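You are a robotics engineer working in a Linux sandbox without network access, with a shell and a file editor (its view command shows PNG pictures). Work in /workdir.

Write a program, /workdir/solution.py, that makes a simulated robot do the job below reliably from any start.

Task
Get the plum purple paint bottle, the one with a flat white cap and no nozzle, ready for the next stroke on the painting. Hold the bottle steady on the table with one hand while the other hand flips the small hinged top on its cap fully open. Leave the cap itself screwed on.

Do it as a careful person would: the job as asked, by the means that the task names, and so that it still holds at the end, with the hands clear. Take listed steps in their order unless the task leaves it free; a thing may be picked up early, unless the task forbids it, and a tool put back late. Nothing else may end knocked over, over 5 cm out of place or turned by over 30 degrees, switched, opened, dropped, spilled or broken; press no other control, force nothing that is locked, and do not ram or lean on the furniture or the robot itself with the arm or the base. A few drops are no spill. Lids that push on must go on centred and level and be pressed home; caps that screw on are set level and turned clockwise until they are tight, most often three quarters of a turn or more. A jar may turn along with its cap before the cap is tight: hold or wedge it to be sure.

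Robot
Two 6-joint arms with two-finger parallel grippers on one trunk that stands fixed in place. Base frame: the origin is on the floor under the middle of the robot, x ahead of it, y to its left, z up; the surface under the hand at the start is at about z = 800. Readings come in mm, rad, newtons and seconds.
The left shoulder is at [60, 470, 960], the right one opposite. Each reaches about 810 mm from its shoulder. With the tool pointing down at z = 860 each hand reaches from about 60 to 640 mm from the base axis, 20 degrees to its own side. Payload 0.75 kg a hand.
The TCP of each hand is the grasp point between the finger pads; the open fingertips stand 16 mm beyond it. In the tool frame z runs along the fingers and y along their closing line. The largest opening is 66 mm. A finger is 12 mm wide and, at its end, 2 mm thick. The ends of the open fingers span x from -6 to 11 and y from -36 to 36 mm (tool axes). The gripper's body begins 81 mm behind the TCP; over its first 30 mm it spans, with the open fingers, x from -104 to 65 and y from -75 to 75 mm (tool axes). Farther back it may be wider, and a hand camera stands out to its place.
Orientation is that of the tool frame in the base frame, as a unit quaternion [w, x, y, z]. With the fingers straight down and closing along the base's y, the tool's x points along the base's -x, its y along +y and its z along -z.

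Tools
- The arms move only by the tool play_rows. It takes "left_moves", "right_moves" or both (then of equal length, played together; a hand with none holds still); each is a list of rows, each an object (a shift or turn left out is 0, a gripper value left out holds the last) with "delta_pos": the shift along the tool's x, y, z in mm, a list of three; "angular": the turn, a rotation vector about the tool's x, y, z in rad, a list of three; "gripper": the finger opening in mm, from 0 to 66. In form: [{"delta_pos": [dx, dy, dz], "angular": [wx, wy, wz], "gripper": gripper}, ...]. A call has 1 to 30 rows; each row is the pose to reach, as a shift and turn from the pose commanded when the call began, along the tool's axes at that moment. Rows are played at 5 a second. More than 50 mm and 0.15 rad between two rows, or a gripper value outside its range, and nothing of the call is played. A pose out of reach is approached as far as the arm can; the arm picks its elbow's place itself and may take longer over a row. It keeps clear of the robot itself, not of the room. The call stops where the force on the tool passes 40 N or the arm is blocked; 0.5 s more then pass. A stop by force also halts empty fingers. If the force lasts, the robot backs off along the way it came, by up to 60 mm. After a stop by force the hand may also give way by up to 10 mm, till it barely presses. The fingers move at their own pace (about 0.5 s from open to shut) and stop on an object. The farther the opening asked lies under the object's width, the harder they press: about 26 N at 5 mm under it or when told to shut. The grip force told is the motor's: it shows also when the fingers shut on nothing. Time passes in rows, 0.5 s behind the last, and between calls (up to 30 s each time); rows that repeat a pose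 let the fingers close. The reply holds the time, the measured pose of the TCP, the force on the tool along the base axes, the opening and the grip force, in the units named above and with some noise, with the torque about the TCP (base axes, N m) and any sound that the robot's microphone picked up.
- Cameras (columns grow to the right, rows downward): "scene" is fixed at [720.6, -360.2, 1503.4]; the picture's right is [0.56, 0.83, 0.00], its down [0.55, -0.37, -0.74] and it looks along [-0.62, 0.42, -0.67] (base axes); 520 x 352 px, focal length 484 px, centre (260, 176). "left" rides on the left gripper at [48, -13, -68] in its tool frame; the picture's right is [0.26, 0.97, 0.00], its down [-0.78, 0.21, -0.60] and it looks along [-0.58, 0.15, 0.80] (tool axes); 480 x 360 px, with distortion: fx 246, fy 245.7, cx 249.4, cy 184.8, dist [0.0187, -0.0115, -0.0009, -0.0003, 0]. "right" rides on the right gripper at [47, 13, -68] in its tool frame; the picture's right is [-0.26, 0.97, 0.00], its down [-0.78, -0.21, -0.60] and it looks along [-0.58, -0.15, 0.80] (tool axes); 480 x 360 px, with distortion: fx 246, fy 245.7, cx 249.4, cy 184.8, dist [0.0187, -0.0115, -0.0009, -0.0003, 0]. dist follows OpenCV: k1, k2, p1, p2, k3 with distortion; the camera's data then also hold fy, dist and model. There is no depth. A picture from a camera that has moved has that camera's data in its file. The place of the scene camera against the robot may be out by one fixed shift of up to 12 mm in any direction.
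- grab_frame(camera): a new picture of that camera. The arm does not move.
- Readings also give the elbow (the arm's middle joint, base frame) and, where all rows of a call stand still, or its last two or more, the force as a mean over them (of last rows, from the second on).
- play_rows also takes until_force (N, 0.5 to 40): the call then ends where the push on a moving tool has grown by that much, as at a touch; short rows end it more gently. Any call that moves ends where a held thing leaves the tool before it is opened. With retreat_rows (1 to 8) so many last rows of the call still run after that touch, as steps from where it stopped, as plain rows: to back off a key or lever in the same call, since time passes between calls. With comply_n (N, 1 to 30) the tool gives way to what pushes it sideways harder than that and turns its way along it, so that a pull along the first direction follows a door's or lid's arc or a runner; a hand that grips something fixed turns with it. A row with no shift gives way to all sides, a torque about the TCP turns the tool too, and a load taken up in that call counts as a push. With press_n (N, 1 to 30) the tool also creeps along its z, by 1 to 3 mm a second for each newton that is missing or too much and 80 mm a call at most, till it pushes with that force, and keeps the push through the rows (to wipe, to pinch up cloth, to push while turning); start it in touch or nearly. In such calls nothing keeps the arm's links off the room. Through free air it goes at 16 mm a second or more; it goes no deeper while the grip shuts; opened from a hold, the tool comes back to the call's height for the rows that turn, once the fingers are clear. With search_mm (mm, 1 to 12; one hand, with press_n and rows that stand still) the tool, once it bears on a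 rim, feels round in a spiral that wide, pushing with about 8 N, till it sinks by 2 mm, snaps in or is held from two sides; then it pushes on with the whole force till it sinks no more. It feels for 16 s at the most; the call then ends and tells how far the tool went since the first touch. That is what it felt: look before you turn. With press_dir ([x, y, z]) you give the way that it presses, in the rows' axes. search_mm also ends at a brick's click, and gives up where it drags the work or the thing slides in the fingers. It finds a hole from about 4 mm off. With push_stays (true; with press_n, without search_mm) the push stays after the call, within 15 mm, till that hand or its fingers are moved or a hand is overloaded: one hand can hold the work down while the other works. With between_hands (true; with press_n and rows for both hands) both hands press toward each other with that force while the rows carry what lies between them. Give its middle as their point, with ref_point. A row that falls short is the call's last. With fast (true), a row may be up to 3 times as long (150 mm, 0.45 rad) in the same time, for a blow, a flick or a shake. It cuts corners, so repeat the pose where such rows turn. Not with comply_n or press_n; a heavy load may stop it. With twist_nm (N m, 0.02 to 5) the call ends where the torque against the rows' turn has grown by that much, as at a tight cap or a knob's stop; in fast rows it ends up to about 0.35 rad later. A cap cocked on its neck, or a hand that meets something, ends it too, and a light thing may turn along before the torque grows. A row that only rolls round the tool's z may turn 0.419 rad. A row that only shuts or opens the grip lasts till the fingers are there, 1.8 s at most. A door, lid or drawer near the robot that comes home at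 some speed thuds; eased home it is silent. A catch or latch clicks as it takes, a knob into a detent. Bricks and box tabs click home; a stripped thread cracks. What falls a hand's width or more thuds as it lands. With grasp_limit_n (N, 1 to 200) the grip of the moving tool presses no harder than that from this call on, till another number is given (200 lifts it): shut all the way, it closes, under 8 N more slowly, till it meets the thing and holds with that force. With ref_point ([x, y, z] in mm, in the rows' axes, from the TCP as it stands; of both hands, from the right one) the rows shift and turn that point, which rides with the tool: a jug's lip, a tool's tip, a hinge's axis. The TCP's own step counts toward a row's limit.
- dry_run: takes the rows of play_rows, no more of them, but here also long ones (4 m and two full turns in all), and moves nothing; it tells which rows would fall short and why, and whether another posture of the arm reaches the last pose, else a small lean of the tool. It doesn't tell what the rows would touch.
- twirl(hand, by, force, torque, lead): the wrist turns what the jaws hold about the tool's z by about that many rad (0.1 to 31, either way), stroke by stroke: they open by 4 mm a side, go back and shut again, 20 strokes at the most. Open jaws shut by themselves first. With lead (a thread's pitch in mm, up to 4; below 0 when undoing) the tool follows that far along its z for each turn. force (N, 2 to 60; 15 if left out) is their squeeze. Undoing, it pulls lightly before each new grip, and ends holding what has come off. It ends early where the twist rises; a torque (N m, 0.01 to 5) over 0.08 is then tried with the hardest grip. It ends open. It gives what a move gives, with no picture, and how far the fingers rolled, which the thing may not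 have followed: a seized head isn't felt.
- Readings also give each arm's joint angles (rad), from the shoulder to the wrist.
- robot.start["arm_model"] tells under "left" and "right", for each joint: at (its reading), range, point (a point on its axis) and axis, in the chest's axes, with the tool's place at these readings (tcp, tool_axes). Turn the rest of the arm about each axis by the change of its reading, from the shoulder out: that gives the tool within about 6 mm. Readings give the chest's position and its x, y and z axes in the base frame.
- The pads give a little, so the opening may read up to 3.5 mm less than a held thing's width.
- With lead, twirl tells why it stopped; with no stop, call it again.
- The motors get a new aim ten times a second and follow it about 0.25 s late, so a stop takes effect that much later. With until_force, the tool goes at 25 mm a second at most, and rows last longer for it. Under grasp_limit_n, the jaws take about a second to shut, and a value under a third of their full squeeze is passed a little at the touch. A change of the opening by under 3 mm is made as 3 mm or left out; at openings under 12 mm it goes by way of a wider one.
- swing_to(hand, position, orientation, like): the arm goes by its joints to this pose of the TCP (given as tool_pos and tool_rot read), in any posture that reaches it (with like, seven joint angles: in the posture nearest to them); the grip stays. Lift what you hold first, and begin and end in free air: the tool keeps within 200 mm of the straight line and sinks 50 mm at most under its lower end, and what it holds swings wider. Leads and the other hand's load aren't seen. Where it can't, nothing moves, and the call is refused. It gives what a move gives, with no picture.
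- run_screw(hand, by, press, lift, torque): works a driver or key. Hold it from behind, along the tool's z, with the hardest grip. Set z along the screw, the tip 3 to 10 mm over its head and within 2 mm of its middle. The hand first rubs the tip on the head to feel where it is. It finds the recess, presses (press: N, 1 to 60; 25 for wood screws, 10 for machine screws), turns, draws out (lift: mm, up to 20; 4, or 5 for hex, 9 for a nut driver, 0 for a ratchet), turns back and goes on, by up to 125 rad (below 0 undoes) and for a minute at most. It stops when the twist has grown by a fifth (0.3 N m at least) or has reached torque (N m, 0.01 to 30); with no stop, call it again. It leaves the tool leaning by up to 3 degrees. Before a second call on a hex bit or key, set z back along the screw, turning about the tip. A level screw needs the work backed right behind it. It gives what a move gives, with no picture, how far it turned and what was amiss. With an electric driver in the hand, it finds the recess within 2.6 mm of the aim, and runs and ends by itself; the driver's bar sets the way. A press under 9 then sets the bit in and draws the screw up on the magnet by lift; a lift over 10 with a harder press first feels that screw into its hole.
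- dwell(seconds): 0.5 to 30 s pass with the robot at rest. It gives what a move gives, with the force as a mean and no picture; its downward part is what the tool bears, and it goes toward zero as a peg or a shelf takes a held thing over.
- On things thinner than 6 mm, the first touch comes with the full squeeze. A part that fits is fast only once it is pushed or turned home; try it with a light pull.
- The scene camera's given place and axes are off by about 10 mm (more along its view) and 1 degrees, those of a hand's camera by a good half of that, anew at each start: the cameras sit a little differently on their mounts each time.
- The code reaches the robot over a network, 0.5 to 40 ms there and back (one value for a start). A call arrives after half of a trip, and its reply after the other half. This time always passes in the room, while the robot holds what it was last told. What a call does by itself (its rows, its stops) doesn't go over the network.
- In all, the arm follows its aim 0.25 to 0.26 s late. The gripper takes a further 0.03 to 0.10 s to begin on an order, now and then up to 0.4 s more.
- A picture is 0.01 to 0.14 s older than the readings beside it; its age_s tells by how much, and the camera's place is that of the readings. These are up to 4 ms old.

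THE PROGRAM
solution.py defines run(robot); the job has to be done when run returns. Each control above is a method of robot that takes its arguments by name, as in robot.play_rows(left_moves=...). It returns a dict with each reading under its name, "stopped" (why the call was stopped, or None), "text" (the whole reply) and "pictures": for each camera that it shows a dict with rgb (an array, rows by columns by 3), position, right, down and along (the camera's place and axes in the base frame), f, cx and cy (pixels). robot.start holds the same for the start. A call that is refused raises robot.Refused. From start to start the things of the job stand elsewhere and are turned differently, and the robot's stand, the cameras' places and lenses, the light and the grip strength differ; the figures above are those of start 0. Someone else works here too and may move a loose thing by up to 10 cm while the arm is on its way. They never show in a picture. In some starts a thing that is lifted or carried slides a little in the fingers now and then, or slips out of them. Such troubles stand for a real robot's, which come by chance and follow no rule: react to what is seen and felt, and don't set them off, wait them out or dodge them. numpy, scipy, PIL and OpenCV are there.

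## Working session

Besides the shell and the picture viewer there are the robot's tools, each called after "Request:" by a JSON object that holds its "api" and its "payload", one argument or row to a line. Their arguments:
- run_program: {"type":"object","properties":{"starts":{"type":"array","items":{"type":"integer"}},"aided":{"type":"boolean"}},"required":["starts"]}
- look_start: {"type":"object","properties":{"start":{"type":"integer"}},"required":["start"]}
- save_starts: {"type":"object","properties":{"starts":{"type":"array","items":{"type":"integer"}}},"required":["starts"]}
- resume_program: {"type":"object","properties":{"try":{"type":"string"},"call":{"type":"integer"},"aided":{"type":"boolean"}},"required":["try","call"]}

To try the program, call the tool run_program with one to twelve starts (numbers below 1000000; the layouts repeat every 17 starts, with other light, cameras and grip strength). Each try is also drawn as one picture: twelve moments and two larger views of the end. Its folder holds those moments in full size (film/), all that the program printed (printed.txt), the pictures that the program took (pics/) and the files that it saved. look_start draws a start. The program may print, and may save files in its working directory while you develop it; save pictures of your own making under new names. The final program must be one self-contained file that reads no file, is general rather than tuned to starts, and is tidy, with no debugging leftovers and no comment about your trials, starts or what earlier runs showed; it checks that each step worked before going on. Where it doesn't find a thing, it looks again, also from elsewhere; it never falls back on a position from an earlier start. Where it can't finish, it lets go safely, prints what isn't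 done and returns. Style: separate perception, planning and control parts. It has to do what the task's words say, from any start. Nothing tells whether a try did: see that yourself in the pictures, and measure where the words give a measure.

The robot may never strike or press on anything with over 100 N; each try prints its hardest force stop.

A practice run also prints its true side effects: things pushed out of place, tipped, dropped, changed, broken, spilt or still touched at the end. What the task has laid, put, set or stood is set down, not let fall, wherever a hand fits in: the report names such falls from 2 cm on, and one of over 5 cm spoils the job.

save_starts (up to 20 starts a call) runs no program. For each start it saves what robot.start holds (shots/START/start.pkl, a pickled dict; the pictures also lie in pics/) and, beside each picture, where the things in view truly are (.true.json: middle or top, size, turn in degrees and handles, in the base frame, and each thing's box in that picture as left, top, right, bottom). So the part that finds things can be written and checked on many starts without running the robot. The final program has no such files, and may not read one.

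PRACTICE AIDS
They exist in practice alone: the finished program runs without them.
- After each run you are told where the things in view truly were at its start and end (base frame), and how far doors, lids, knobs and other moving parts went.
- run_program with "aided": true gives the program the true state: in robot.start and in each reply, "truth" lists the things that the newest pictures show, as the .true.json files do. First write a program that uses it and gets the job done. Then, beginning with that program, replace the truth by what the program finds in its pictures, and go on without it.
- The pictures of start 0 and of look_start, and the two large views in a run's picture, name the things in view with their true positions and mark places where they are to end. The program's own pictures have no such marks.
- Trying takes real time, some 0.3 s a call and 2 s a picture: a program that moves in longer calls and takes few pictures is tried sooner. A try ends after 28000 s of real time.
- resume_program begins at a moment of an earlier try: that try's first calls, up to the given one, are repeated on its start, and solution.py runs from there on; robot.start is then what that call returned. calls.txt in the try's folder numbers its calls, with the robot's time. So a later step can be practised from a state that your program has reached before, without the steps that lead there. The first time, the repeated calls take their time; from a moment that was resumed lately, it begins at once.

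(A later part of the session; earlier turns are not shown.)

View /workdir/dev/all_scene.png

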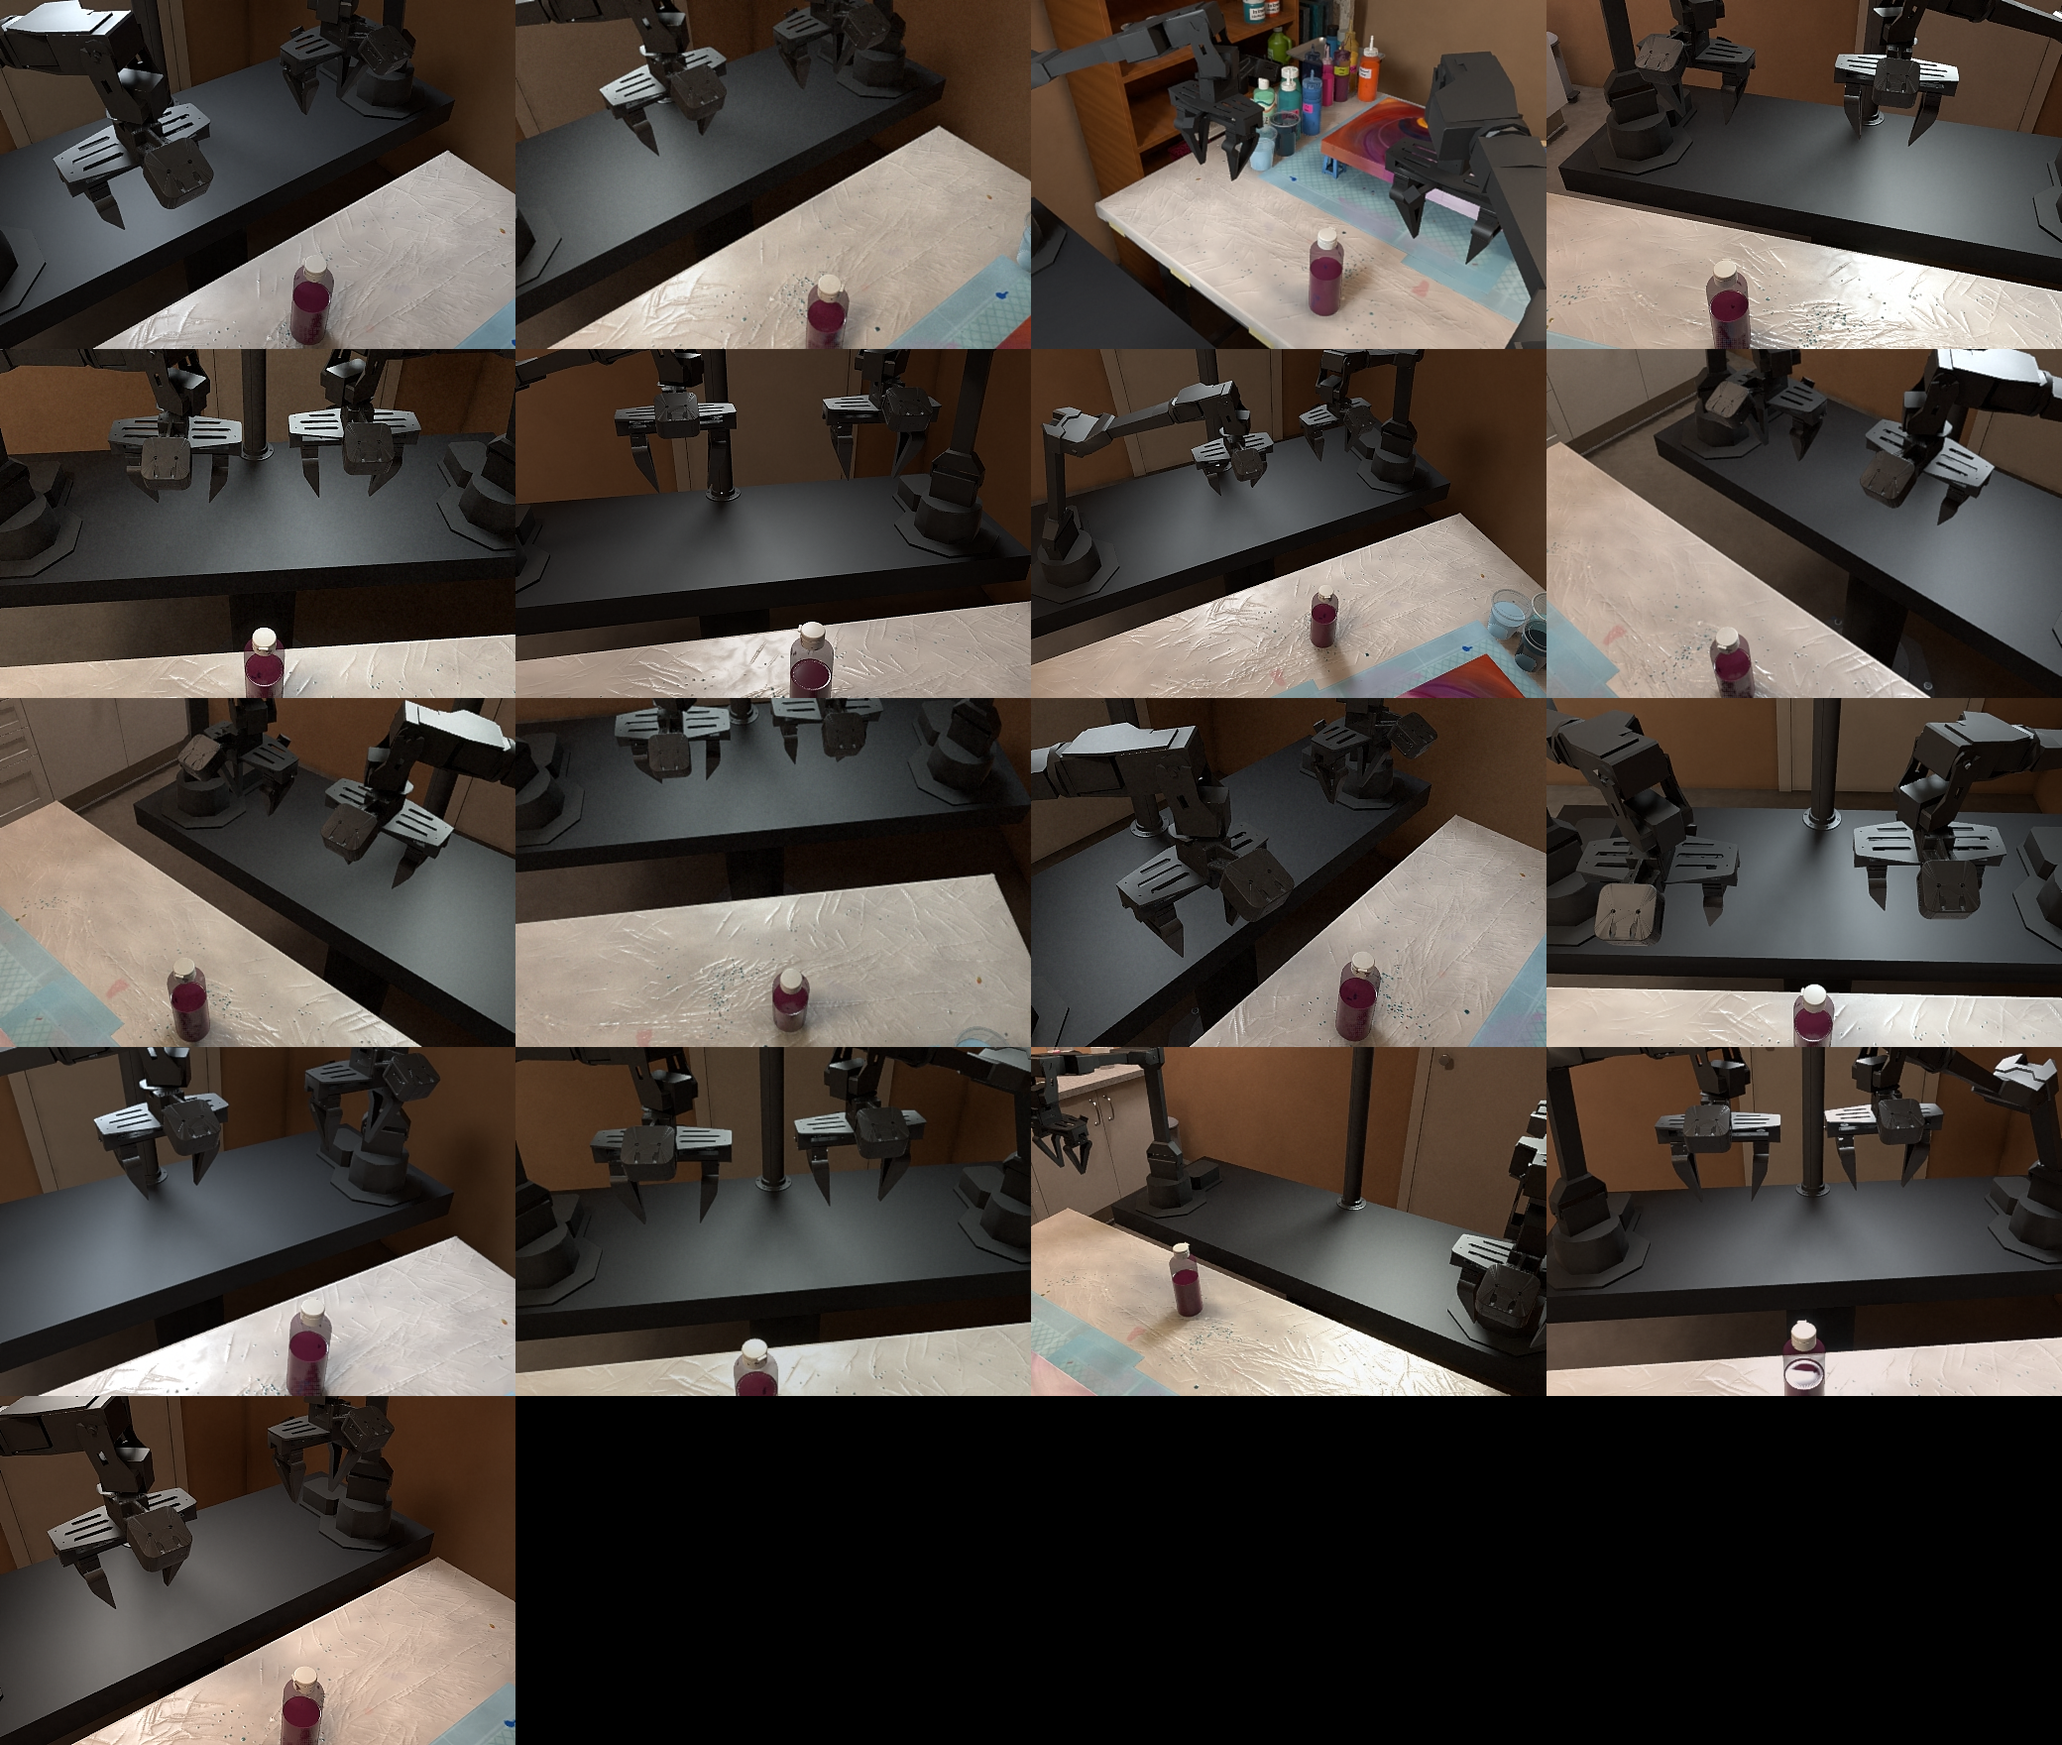

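View /workdir/dev/all_right.png

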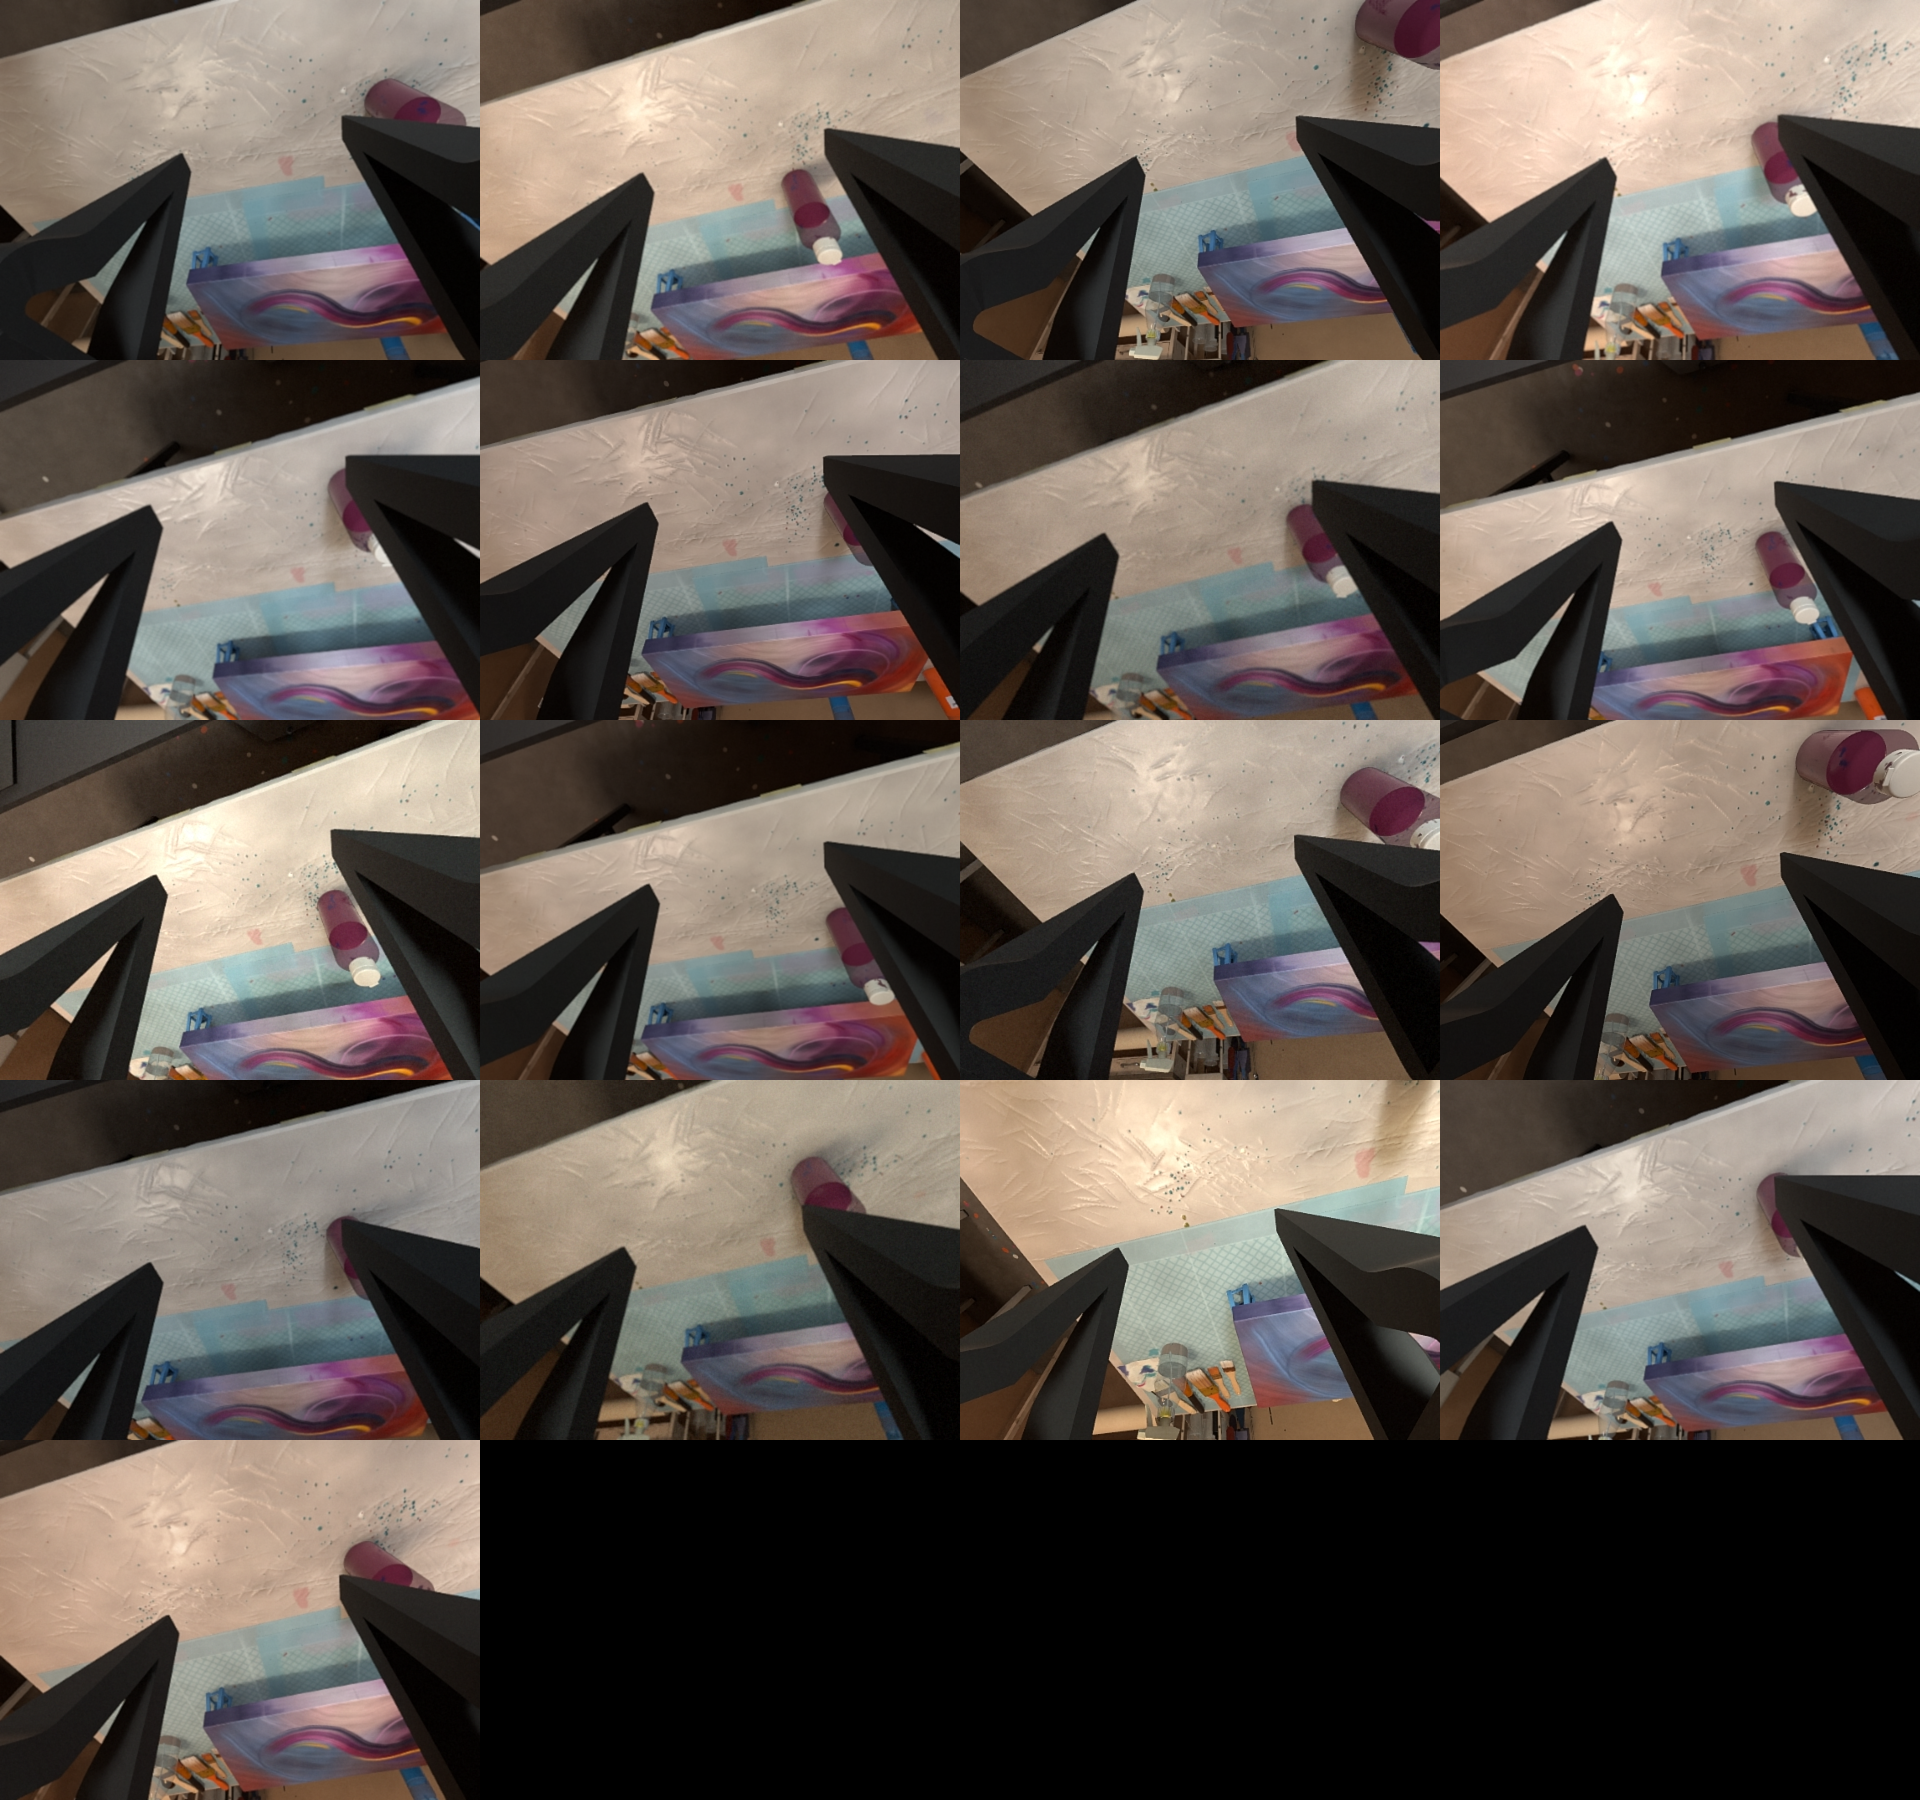

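```bash
cd /workdir; cat > dev/zoom.py <<'E'
import json,pickle,numpy as np,cv2
L=[]
for s in range(17):
    d=pickle.load(open(f'shots/{s}/start.pkl','rb'))
    t=[t for t in json.load(open(f'shots/{s}/pics/000_scene.true.json'))['things'] if t['name']=='plum bottle cap'][0]
    b=t['box'];cx,cy=(b[0]+b[2])//2,(b[1]+b[3])//2
    im=cv2.copyMakeBorder(d['pictures']['scene']['rgb'][...,::-1],50,50,50,50,cv2.BORDER_CONSTANT)
    L.append(cv2.resize(im[cy+50-25:cy+50+35,cx+50-25:cx+50+25],None,fx=6,fy=6,interpolation=cv2.INTER_CUBIC))
L+=[L[0]*0]
cv2.imwrite('dev/z.png',np.vstack([np.hstack(L[r*6:r*6+6]) for r in range(3)]))
E
python3 dev/zoom.py
```

```text
(no output)
```

View /workdir/dev/z.png

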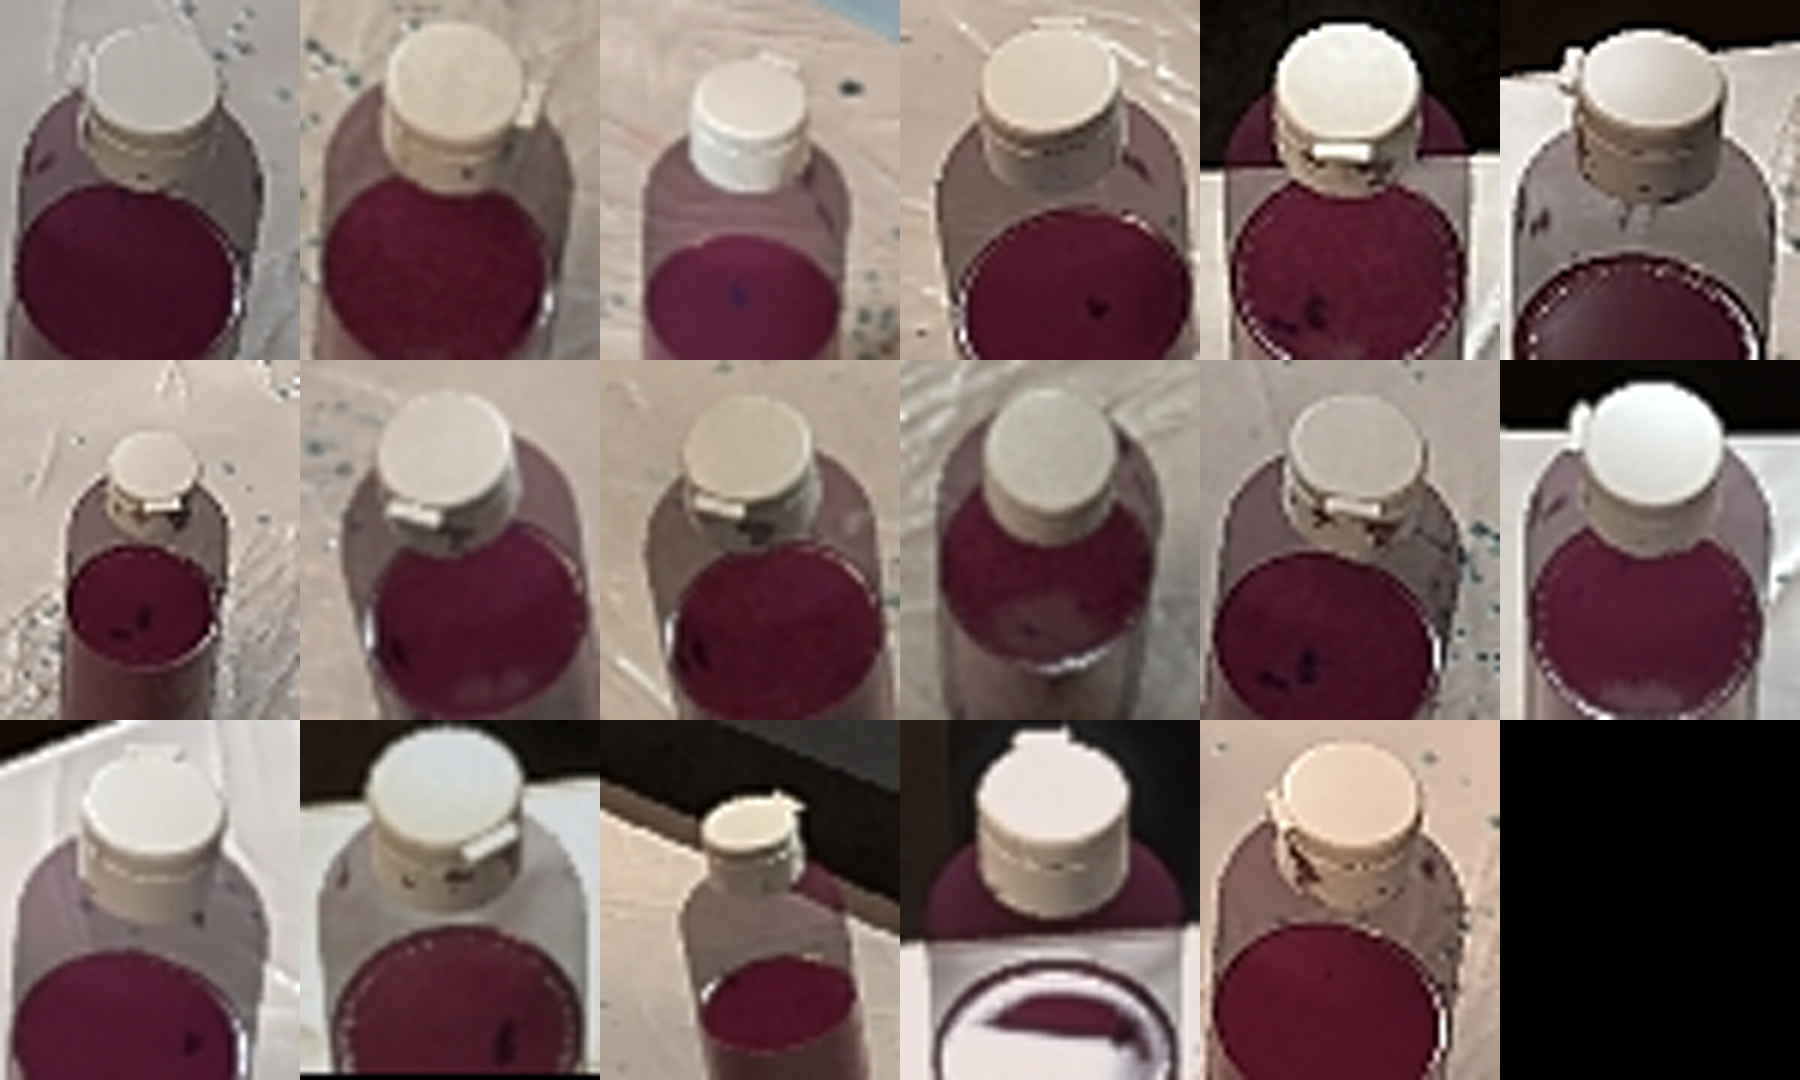

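```bash
cd /workdir; cat > dev/lib0.py <<'E'
import numpy as np, cv2, pickle, os
from scipy.spatial.transform import Rotation as Rot

def q2R(q): return Rot.from_quat([q[1],q[2],q[3],q[0]]).as_matrix()
def R2q(R):
    q=Rot.from_matrix(R).as_quat(); return [float(q[3]),float(q[0]),float(q[1]),float(q[2])]
def rv(R): return Rot.from_matrix(R).as_rotvec()
def Rv(v): return Rot.from_rotvec(v).as_matrix()
def unit(v): v=np.asarray(v,float); return v/np.linalg.norm(v)
def hdir(a): a=np.radians(a); return np.array([np.cos(a),np.sin(a),0.])
UP=np.array([0,0,1.])
def tool_R(az,pitch,roll=0):
    """az: heading of the fingers, pitch: below level, roll 0: hand camera underneath."""
    p=np.radians(pitch); h=hdir(az)
    z=h*np.cos(p)-UP*np.sin(p); x=-h*np.sin(p)-UP*np.cos(p)
    return np.column_stack([x,np.cross(z,x),z])@Rv([0,0,np.radians(roll)])

SH={'left':np.array([60,470,960.]),'right':np.array([60,-470,960.])}
class Kin:
    def __init__(s,m,chest):
        s.at=np.array(m['at']);s.rng=np.array(m['range']);s.pt=np.array(m['point'])+chest;s.ax=np.array(m['axis'])
        s.tcp=np.array(m['tcp'])+chest;s.R=np.array(m['tool_axes']).T
        u,_,vt=np.linalg.svd(s.R);s.R=u@vt
    def fk(s,q):
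        R=np.eye(3);t=np.zeros(3);P=[];A=[]
        for i in range(7):
            P.append(R@s.pt[i]+t);A.append(R@s.ax[i])
            if i==2: continue
            Ri=Rv(unit(s.ax[i])*(q[i]-s.at[i])); t=R@(s.pt[i]-Ri@s.pt[i])+t; R=R@Ri
        return R@s.tcp+t,R@s.R,np.array(P),np.array(A)
    def ik(s,p,R,q0):
        q=np.array(q0,float)
        for it in range(80):
            pp,RR,P,A=s.fk(q); e=np.r_[p-pp,200*rv(R@RR.T)]
            if np.linalg.norm(e)<0.05: break
            J=np.vstack([np.cross(A,pp-P).T,200*A.T])
            dq=J.T@np.linalg.solve(J@J.T+25*np.eye(6),e); dq*=min(1,0.3/np.abs(dq).max())
            q=np.clip(q+dq,s.rng[:,0],s.rng[:,1])
        return q,np.linalg.norm(e)

class Bot:
    def __init__(s,robot):
        s.r=robot;s.last=robot.start;s.log=[];s.n=0
        s.kin={h:Kin(robot.start['arm_model'][h],np.array([0,0,960.])) for h in SH} if 'arm_model' in robot.start else None
    def pose(s,h): return np.array(s.last[h+'_tool_pos']),q2R(s.last[h+'_tool_rot'])
    def call(s,name,**k):
        r=getattr(s.r,name)(**k)
        if 'left_tool_pos' in r: s.last=r
        s.n+=1
        s.log.append((name,k,r))
        return r
    def save(s): pickle.dump(s.log,open('log.pkl','wb'))
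    def rep(s,h,tag=''):
        r=s.last
        lid=[t for t in r.get('truth',[]) if t['name']=='plum flip top']
        print(s.n,tag,'t',r.get('clock'),h,r[h+'_tool_pos'],'F',r[h+'_ft_force'],'gap',r[h+'_finger_gap'],r[h+'_grip_force'],'q',r[h+'_joint angles'],r['stopped'],lid[0]['now'] if lid else '')
    def rows(s,h,poses,grip=None,**k):
        p0,R0=s.pose(h);rows=[]
        for p,R in poses:
            row={'delta_pos':(R0.T@(p-p0)).tolist(),'angular':rv(R0.T@R).tolist()}
            if grip is not None: row['gripper']=grip
            rows.append(row)
        return s.call('play_rows',**{h+'_moves':rows},**k)
    def line(s,h,p,R=None,step=40,grip=None,hold=0,**k):
        p0,R0=s.pose(h); R=R0 if R is None else R; w=rv(R0.T@R)
        n=int(max(1,np.ceil(np.linalg.norm(p-p0)/step),np.ceil(np.linalg.norm(w)/0.14)))
        return s.rows(h,[(p0+(p-p0)*f,R0@Rv(w*f)) for f in list(np.arange(1,n+1)/n)+[1]*hold],grip,**k)
    def swing(s,h,p,R,like=None):
        k={} if like is None else {'like':[float(v) for v in like]}
        return s.call('swing_to',hand=h,position=[float(v) for v in p],orientation=R2q(R),**k)
    def pic(s,c):
        r=s.call('grab_frame',camera=c); print(s.n,'pic',c); return r['pictures'][c]
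def truth(r,name): 
    return [t for t in r['truth'] if t['name']==name][0]
E
cat > dev/e1.py <<'E'
def run(robot):
    b=Bot(robot)
    print(os.getcwd(), os.path.exists('/workdir/dev'))
    try:
        lid=truth(robot.start,'plum flip top'); c=np.array(lid['centre'])
        h='right'
        az=np.degrees(np.arctan2(*(c-SH[h])[1::-1]))
        R=tool_R(az,50,170)
        p=c+UP*70
        r=b.swing(h,p,R); print(r['text']); print(r.keys()); b.rep(h,str(p))
        r=b.call('grab_frame',camera='right'); print(r['text']); print(r.keys())
        b.pic('scene')
        r=b.line(h,c+UP*35,R); print(r['text'],r.keys(),r['pictures'].keys()); b.rep(h)
        b.pic('right')
        b.line(h,c+UP*15-hdir(az)*50,tool_R(az,20,170)); b.rep(h)
        b.pic('right');b.pic('scene')
        b.line(h,c+UP*0-hdir(az)*45,tool_R(az,0,170)); b.rep(h)
        b.pic('right')
        b.line(h,c+UP*0-hdir(az)*45,tool_R(az,0,170),grip=0,hold=3); b.rep(h)
        b.pic('right');b.pic('scene')
        h='left'
        az=np.degrees(np.arctan2(*(c-SH[h])[1::-1]))
        R=tool_R(az,20,0)
        p=c-UP*30-hdir(az)*130
        r=b.swing(h,p,R);b.rep(h,str(p))
        b.pic('left')
        p=c-UP*87-hdir(az)*70
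        b.line(h,p,R);b.rep(h,str(p))
        b.pic('left');b.pic('scene')
        print(b.call('dry_run',left_moves=[{'delta_pos':[0,0,400]}])['text'])
    finally:
        b.save()
E
cat dev/lib0.py dev/e1.py > solution.py
```

```text
(no output)
```

Request:
{"api": "run_program", "payload": {
  "starts": [0],
  "aided": true
}}

```text
start 0: the program ran to its end; ended at 12 s after 19 calls; force stops 0; side effects: none; picture: runs/003_start0/film.png
truly, at the start (base frame, mm): plum paint bottle middle [435.0, -69.0, 880.0], turned -51.0 degrees; plum flip top middle [435.0, -69.0, 967.0], turned to -0.0 degrees (shut 0.0, open 130.0); plum bottle cap middle [435.0, -69.0, 956.0], turned -51.0 degrees
truly, at the end (base frame, mm): plum paint bottle middle [435.0, -69.0, 880.0], turned -51.0 degrees; plum flip top middle [435.0, -69.0, 967.0], turned to -0.0 degrees (shut 0.0, open 130.0); plum bottle cap middle [435.0, -69.0, 956.0], turned -51.0 degrees; canvas riser middle [726.0, 124.0, 830.0], turned -90.0 degrees; sky blue cup lid middle [631.0, 284.0, 894.0], turned -90.0 degrees; sky blue paint cup middle [631.0, 284.0, 847.0], turned -90.0 degrees; viridian cup lid middle [719.0, 282.0, 898.0], turned -50.0 degrees; viridian paint cup middle [719.0, 281.0, 849.0], turned -50.0 degrees
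truly, parts that move: plum flip top turns from 0 (shut) to 130 (open) degrees: -0 at the start, -0 to -0 on the way, -0 at the end
 0.225, 0.0, 1.515, -0.002, 0.712, 2.96] None -0.0
taken
dict_keys(['stopped', 'text', 'taken', 'truth', 'pictures'])
3 pic scene
clock: 3.1
left_tool_pos: [285.0, 57.4, 1102.9]
left_tool_rot: [-0.003, 0.0, 1.0, 0.006]
left_ft_force: [-4.6, 8.1, -7.0]
left_wrist_torque: [-0.36, -0.13, 0.01]
left_finger_gap: 66.0
left_grip_force: 0.0
left_joint angles: [1.072, 0.48, 0.0, 0.737, 0.0, 1.939, 1.07]
left_elbow: [152.1, 302.0, 1199.0]
right_tool_pos: [434.9, -67.1, 1003.8]
right_tool_rot: [-0.11, 0.828, 0.446, 0.322]
right_ft_force: [1.2, 1.4, 7.1]
right_wrist_torque: [-0.32, 0.19, 0.04]
right_finger_gap: 66.0
right_grip_force: 0.1
right_joint angles: [0.822, 0.253, 0.0, 1.585, 0.002, 0.609, 2.974]
right_elbow: [149.9, -373.0, 1236.1]
right joints allow a turn about the tool's z of: [0.0, -5.934]
chest position: [-0.0, -0.1, 960.2]
chest axes: [[1.0, 0.0, 0.0], [0.0, 1.0, 0.0], [0.0, 0.0, 1.0]] dict_keys(['stopped', 'text', 'clock', 'left_tool_pos', 'left_tool_rot', 'left_ft_force', 'left_wrist_torque', 'left_finger_gap', 'left_grip_force', 'left_joint angles', 'left_elbow', 'right_tool_pos', 'right_tool_rot', 'right_ft_force', 'right_wrist_torque', 'right_finger_gap', 'right_grip_force', 'right_joint angles', 'right_elbow', "right joints allow a turn about the tool's z of", 'chest position', 'chest axes', 'truth', 'pictures']) dict_keys([])
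4  t 3.1 right [434.9, -67.1, 1003.8] F [1.2, 1.4, 7.1] gap 66.0 0.1 q [0.822, 0.253, 0.0, 1.585, 0.002, 0.609, 2.974] None -0.0
5 pic right
6  t 4.6 right [399.9, -103.8, 965.2] F [9.3, 11.1, -5.2] gap 66.0 0.0 q [0.822, 0.136, 0.0, 2.208, -0.002, -0.394, 2.971] None -0.0
7 pic right
8 pic scene
9  t 5.7 right [404.8, -101.8, 983.2] F [1.6, 2.8, 6.4] gap 66.0 0.1 q [0.817, 0.293, 0.0, 2.281, -0.003, -1.035, 2.967] None -0.0
10 pic right
11  t 7.1 right [405.4, -102.4, 965.4] F [-0.2, -2.2, 6.8] gap 0.0 20.5 q [0.82, 0.333, 0.0, 2.283, 0.01, -1.051, 2.96] None -0.0
12 pic right
13 pic scene
14 [360.75581582  37.71364072 937.        ] t 10.5 left [359.1, 38.2, 915.4] F [8.6, -13.4, -6.7] gap 66.0 0.0 q [0.965, 0.323, 0.0, 2.135, -0.005, -0.489, 0.005] None -0.0
15 pic left
16 [395.02236237 -11.53880884 880.        ] t 11.5 left [393.5, -9.5, 894.6] F [-7.2, 9.0, 6.7] gap 66.0 0.1 q [0.963, 0.527, 0.0, 1.918, 0.002, -0.545, 0.0] None -0.0
17 pic left
18 pic scene
left hand would fall short: row 1 (row 1: joint 2 at its end (1 is at the shoulder); short by 206.0 mm and 0.0 rad; no clear posture reaches the last pose from here)
```

```bash
cd /workdir; ls -R runs/003_start0 | head -80; head -60 runs/003_start0/printed.txt; cat runs/003_start0/calls.txt | cut -c1-200
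```

```text
runs/003_start0:
calls.txt
film
film.png
log.pkl
pics
printed.txt
solution.py

runs/003_start0/film:
00_0s.png
01_0s.png
02_2s.png
03_2s.png
04_5s.png
05_5s.png
06_7s.png
07_7s.png
08_12s.png
09_12s.png
10_12s.png
11_12s.png

runs/003_start0/pics:
000_left.json
000_left.png
000_right.json
000_right.png
000_scene.json
000_scene.png
002_right.json
002_right.png
003_scene.json
003_scene.png
005_right.json
005_right.png
007_right.json
007_right.png
008_scene.json
008_scene.png
010_right.json
010_right.png
012_right.json
012_right.png
013_scene.json
013_scene.png
015_left.json
015_left.png
017_left.json
017_left.png
018_scene.json
018_scene.png
/workdir/runs/003_start0 True
clock: 2.4
left_tool_pos: [285.0, 57.4, 1102.8]
left_tool_rot: [-0.003, 0.0, 1.0, 0.006]
left_ft_force: [-4.2, 7.5, -6.9]
left_wrist_torque: [-0.36, -0.23, 0.0]
left_finger_gap: 66.0
left_grip_force: 0.1
left_joint angles: [1.072, 0.48, 0.0, 0.737, 0.0, 1.939, 1.07]
left_elbow: [152.1, 302.0, 1199.0]
right_tool_pos: [435.5, -71.3, 1034.4]
right_tool_rot: [-0.105, 0.826, 0.45, 0.321]
right_ft_force: [0.9, 0.2, 6.4]
right_wrist_torque: [-0.36, 0.25, 0.02]
right_finger_gap: 66.0
right_grip_force: 0.1
right_joint angles: [0.815, 0.225, 0.0, 1.515, -0.002, 0.712, 2.96]
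right_elbow: [146.1, -378.9, 1239.1]
chest position: [-0.0, -0.1, 960.2]
chest axes: [[1.0, 0.0, 0.0], [0.0, 1.0, 0.0], [0.0, 0.0, 1.0]]
dict_keys(['stopped', 'text', 'clock', 'left_tool_pos', 'left_tool_rot', 'left_ft_force', 'left_wrist_torque', 'left_finger_gap', 'left_grip_force', 'left_joint angles', 'left_elbow', 'right_tool_pos', 'right_tool_rot', 'right_ft_force', 'right_wrist_torque', 'right_finger_gap', 'right_grip_force', 'right_joint angles', 'right_elbow', 'chest position', 'chest axes', 'truth', 'pictures'])
1 [ 435.  -69. 1037.] t 2.4 right [435.5, -71.3, 1034.4] F [0.9, 0.2, 6.4] gap 66.0 0.1 q [0.815, 0.225, 0.0, 1.515, -0.002, 0.712, 2.96] None -0.0
taken
dict_keys(['stopped', 'text', 'taken', 'truth', 'pictures'])
3 pic scene
clock: 3.1
left_tool_pos: [285.0, 57.4, 1102.9]
left_tool_rot: [-0.003, 0.0, 1.0, 0.006]
left_ft_force: [-4.6, 8.1, -7.0]
left_wrist_torque: [-0.36, -0.13, 0.01]
left_finger_gap: 66.0
left_grip_force: 0.0
left_joint angles: [1.072, 0.48, 0.0, 0.737, 0.0, 1.939, 1.07]
left_elbow: [152.1, 302.0, 1199.0]
right_tool_pos: [434.9, -67.1, 1003.8]
right_tool_rot: [-0.11, 0.828, 0.446, 0.322]
right_ft_force: [1.2, 1.4, 7.1]
right_wrist_torque: [-0.32, 0.19, 0.04]
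right_finger_gap: 66.0
right_grip_force: 0.1
right_joint angles: [0.822, 0.253, 0.0, 1.585, 0.002, 0.609, 2.974]
right_elbow: [149.9, -373.0, 1236.1]
right joints allow a turn about the tool's z of: [0.0, -5.934]
chest position: [-0.0, -0.1, 960.2]
chest axes: [[1.0, 0.0, 0.0], [0.0, 1.0, 0.0], [0.0, 0.0, 1.0]] dict_keys(['stopped', 'text', 'clock', 'left_tool_pos', 'left_tool_rot', 'left_ft_force', 'left_wrist_torque', 'left_finger_gap', 'left_grip_force', 'left_joint angles', 'left_elbow', 'right_tool_pos', 'right_tool_rot', 'right_ft_force', 'right_wrist_torque', 'right_finger_gap', 'right_grip_force', 'right_joint angles', 'right_elbow', "right joints allow a turn about the tool's z of", 'chest position', 'chest axes', 'truth', 'pictures']) dict_keys([])
4  t 3.1 right [434.9, -67.1, 1003.8] F [1.2, 1.4, 7.1] gap 66.0 0.1 q [0.822, 0.253, 0.0, 1.585, 0.002, 0.609, 2.974] None -0.0
5 pic right
6  t 4.6 right [399.9, -103.8, 965.2] F [9.3, 11.1, -5.2] gap 66.0 0.0 q [0.822, 0.136, 0.0, 2.208, -0.002, -0.394, 2.971] None -0.0
7 pic right
8 pic scene
9  t 5.7 right [404.8, -101.8, 983.2] F [1.6, 2.8, 6.4] gap 66.0 0.1 q [0.817, 0.293, 0.0, 2.281, -0.003, -1.035, 2.967] None -0.0
10 pic right
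11  t 7.1 right [405.4, -102.4, 965.4] F [-0.2, -2.2, 6.8] gap 0.0 20.5 q [0.82, 0.333, 0.0, 2.283, 0.01, -1.051, 2.96] None -0.0
12 pic right
13 pic scene
14 [360.75581582  37.71364072 937.        ] t 10.5 left [359.1, 38.2, 915.4] F [8.6, -13.4, -6.7] gap 66.0 0.0 q [0.965, 0.323, 0.0, 2.135, -0.005, -0.489, 0.005] None -0.0
15 pic left
16 [395.02236237 -11.53880884 880.        ] t 11.5 left [393.5, -9.5, 894.6] F [-7.2, 9.0, 6.7] gap 66.0 0.1 q [0.963, 0.527, 0.0, 1.918, 0.002, -0.545, 0.0] None -0.0
17 pic left
18 pic scene
1 2.4 s swing_to
2 2.4 s grab_frame
3 2.4 s grab_frame
4 3.1 s play_rows
5 3.2 s grab_frame
6 4.6 s play_rows
7 4.6 s grab_frame
8 4.6 s grab_frame
9 5.7 s play_rows
10 5.7 s grab_frame
11 7.1 s play_rows
12 7.1 s grab_frame
13 7.1 s grab_frame
14 10.5 s swing_to
15 10.5 s grab_frame
16 11.5 s play_rows
17 11.5 s grab_frame
18 11.5 s grab_frame
19 11.5 s dry_run
```

View /workdir/runs/003_start0/film.png

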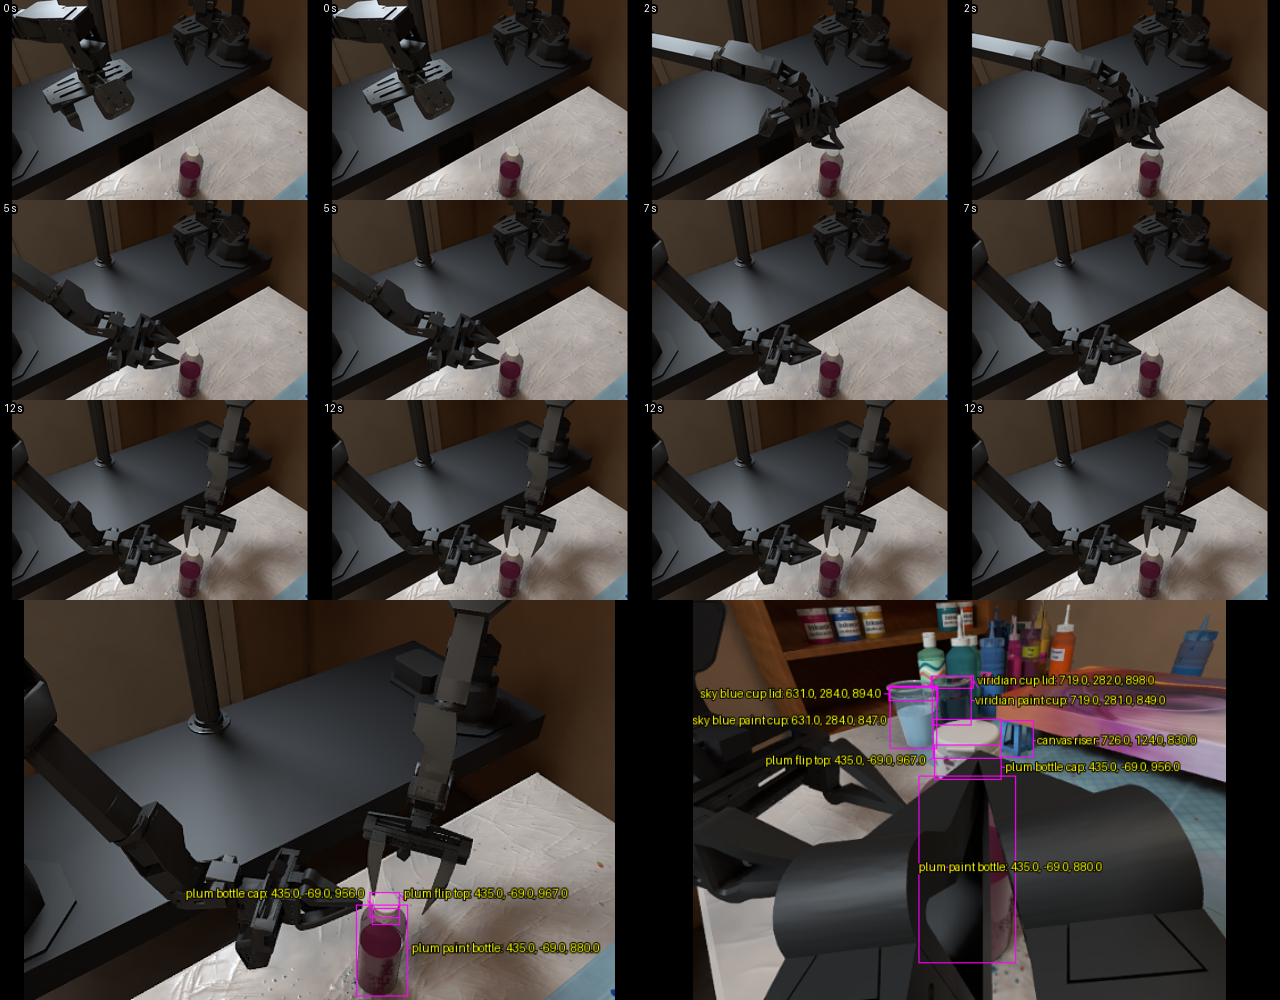

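```bash
cd /workdir; cat > dev/mont.py <<'E'
import sys,glob,cv2,numpy as np,os
out=sys.argv[1];cols=int(sys.argv[2]);sc=float(sys.argv[3]);fs=sys.argv[4:]
L=[]
for f in fs:
    im=cv2.imread(f); im=cv2.resize(im,None,fx=sc,fy=sc,interpolation=cv2.INTER_CUBIC if sc>1 else cv2.INTER_AREA)
    cv2.putText(im,os.path.basename(f)[:-4],(4,14),0,0.5,(0,255,255),1); L.append(im)
H=max(i.shape[0] for i in L);W=max(i.shape[1] for i in L)
L=[cv2.copyMakeBorder(i,0,H-i.shape[0],0,W-i.shape[1],0) for i in L]
while len(L)%cols: L.append(L[0]*0)
cv2.imwrite(out,np.vstack([np.hstack(L[i:i+cols]) for i in range(0,len(L),cols)]))
E
P=runs/003_start0/pics; python3 dev/mont.py dev/m.png 2 1.7 $P/002_right.png $P/005_right.png $P/007_right.png $P/010_right.png $P/015_left.png $P/017_left.png
```

```text
(no output)
```

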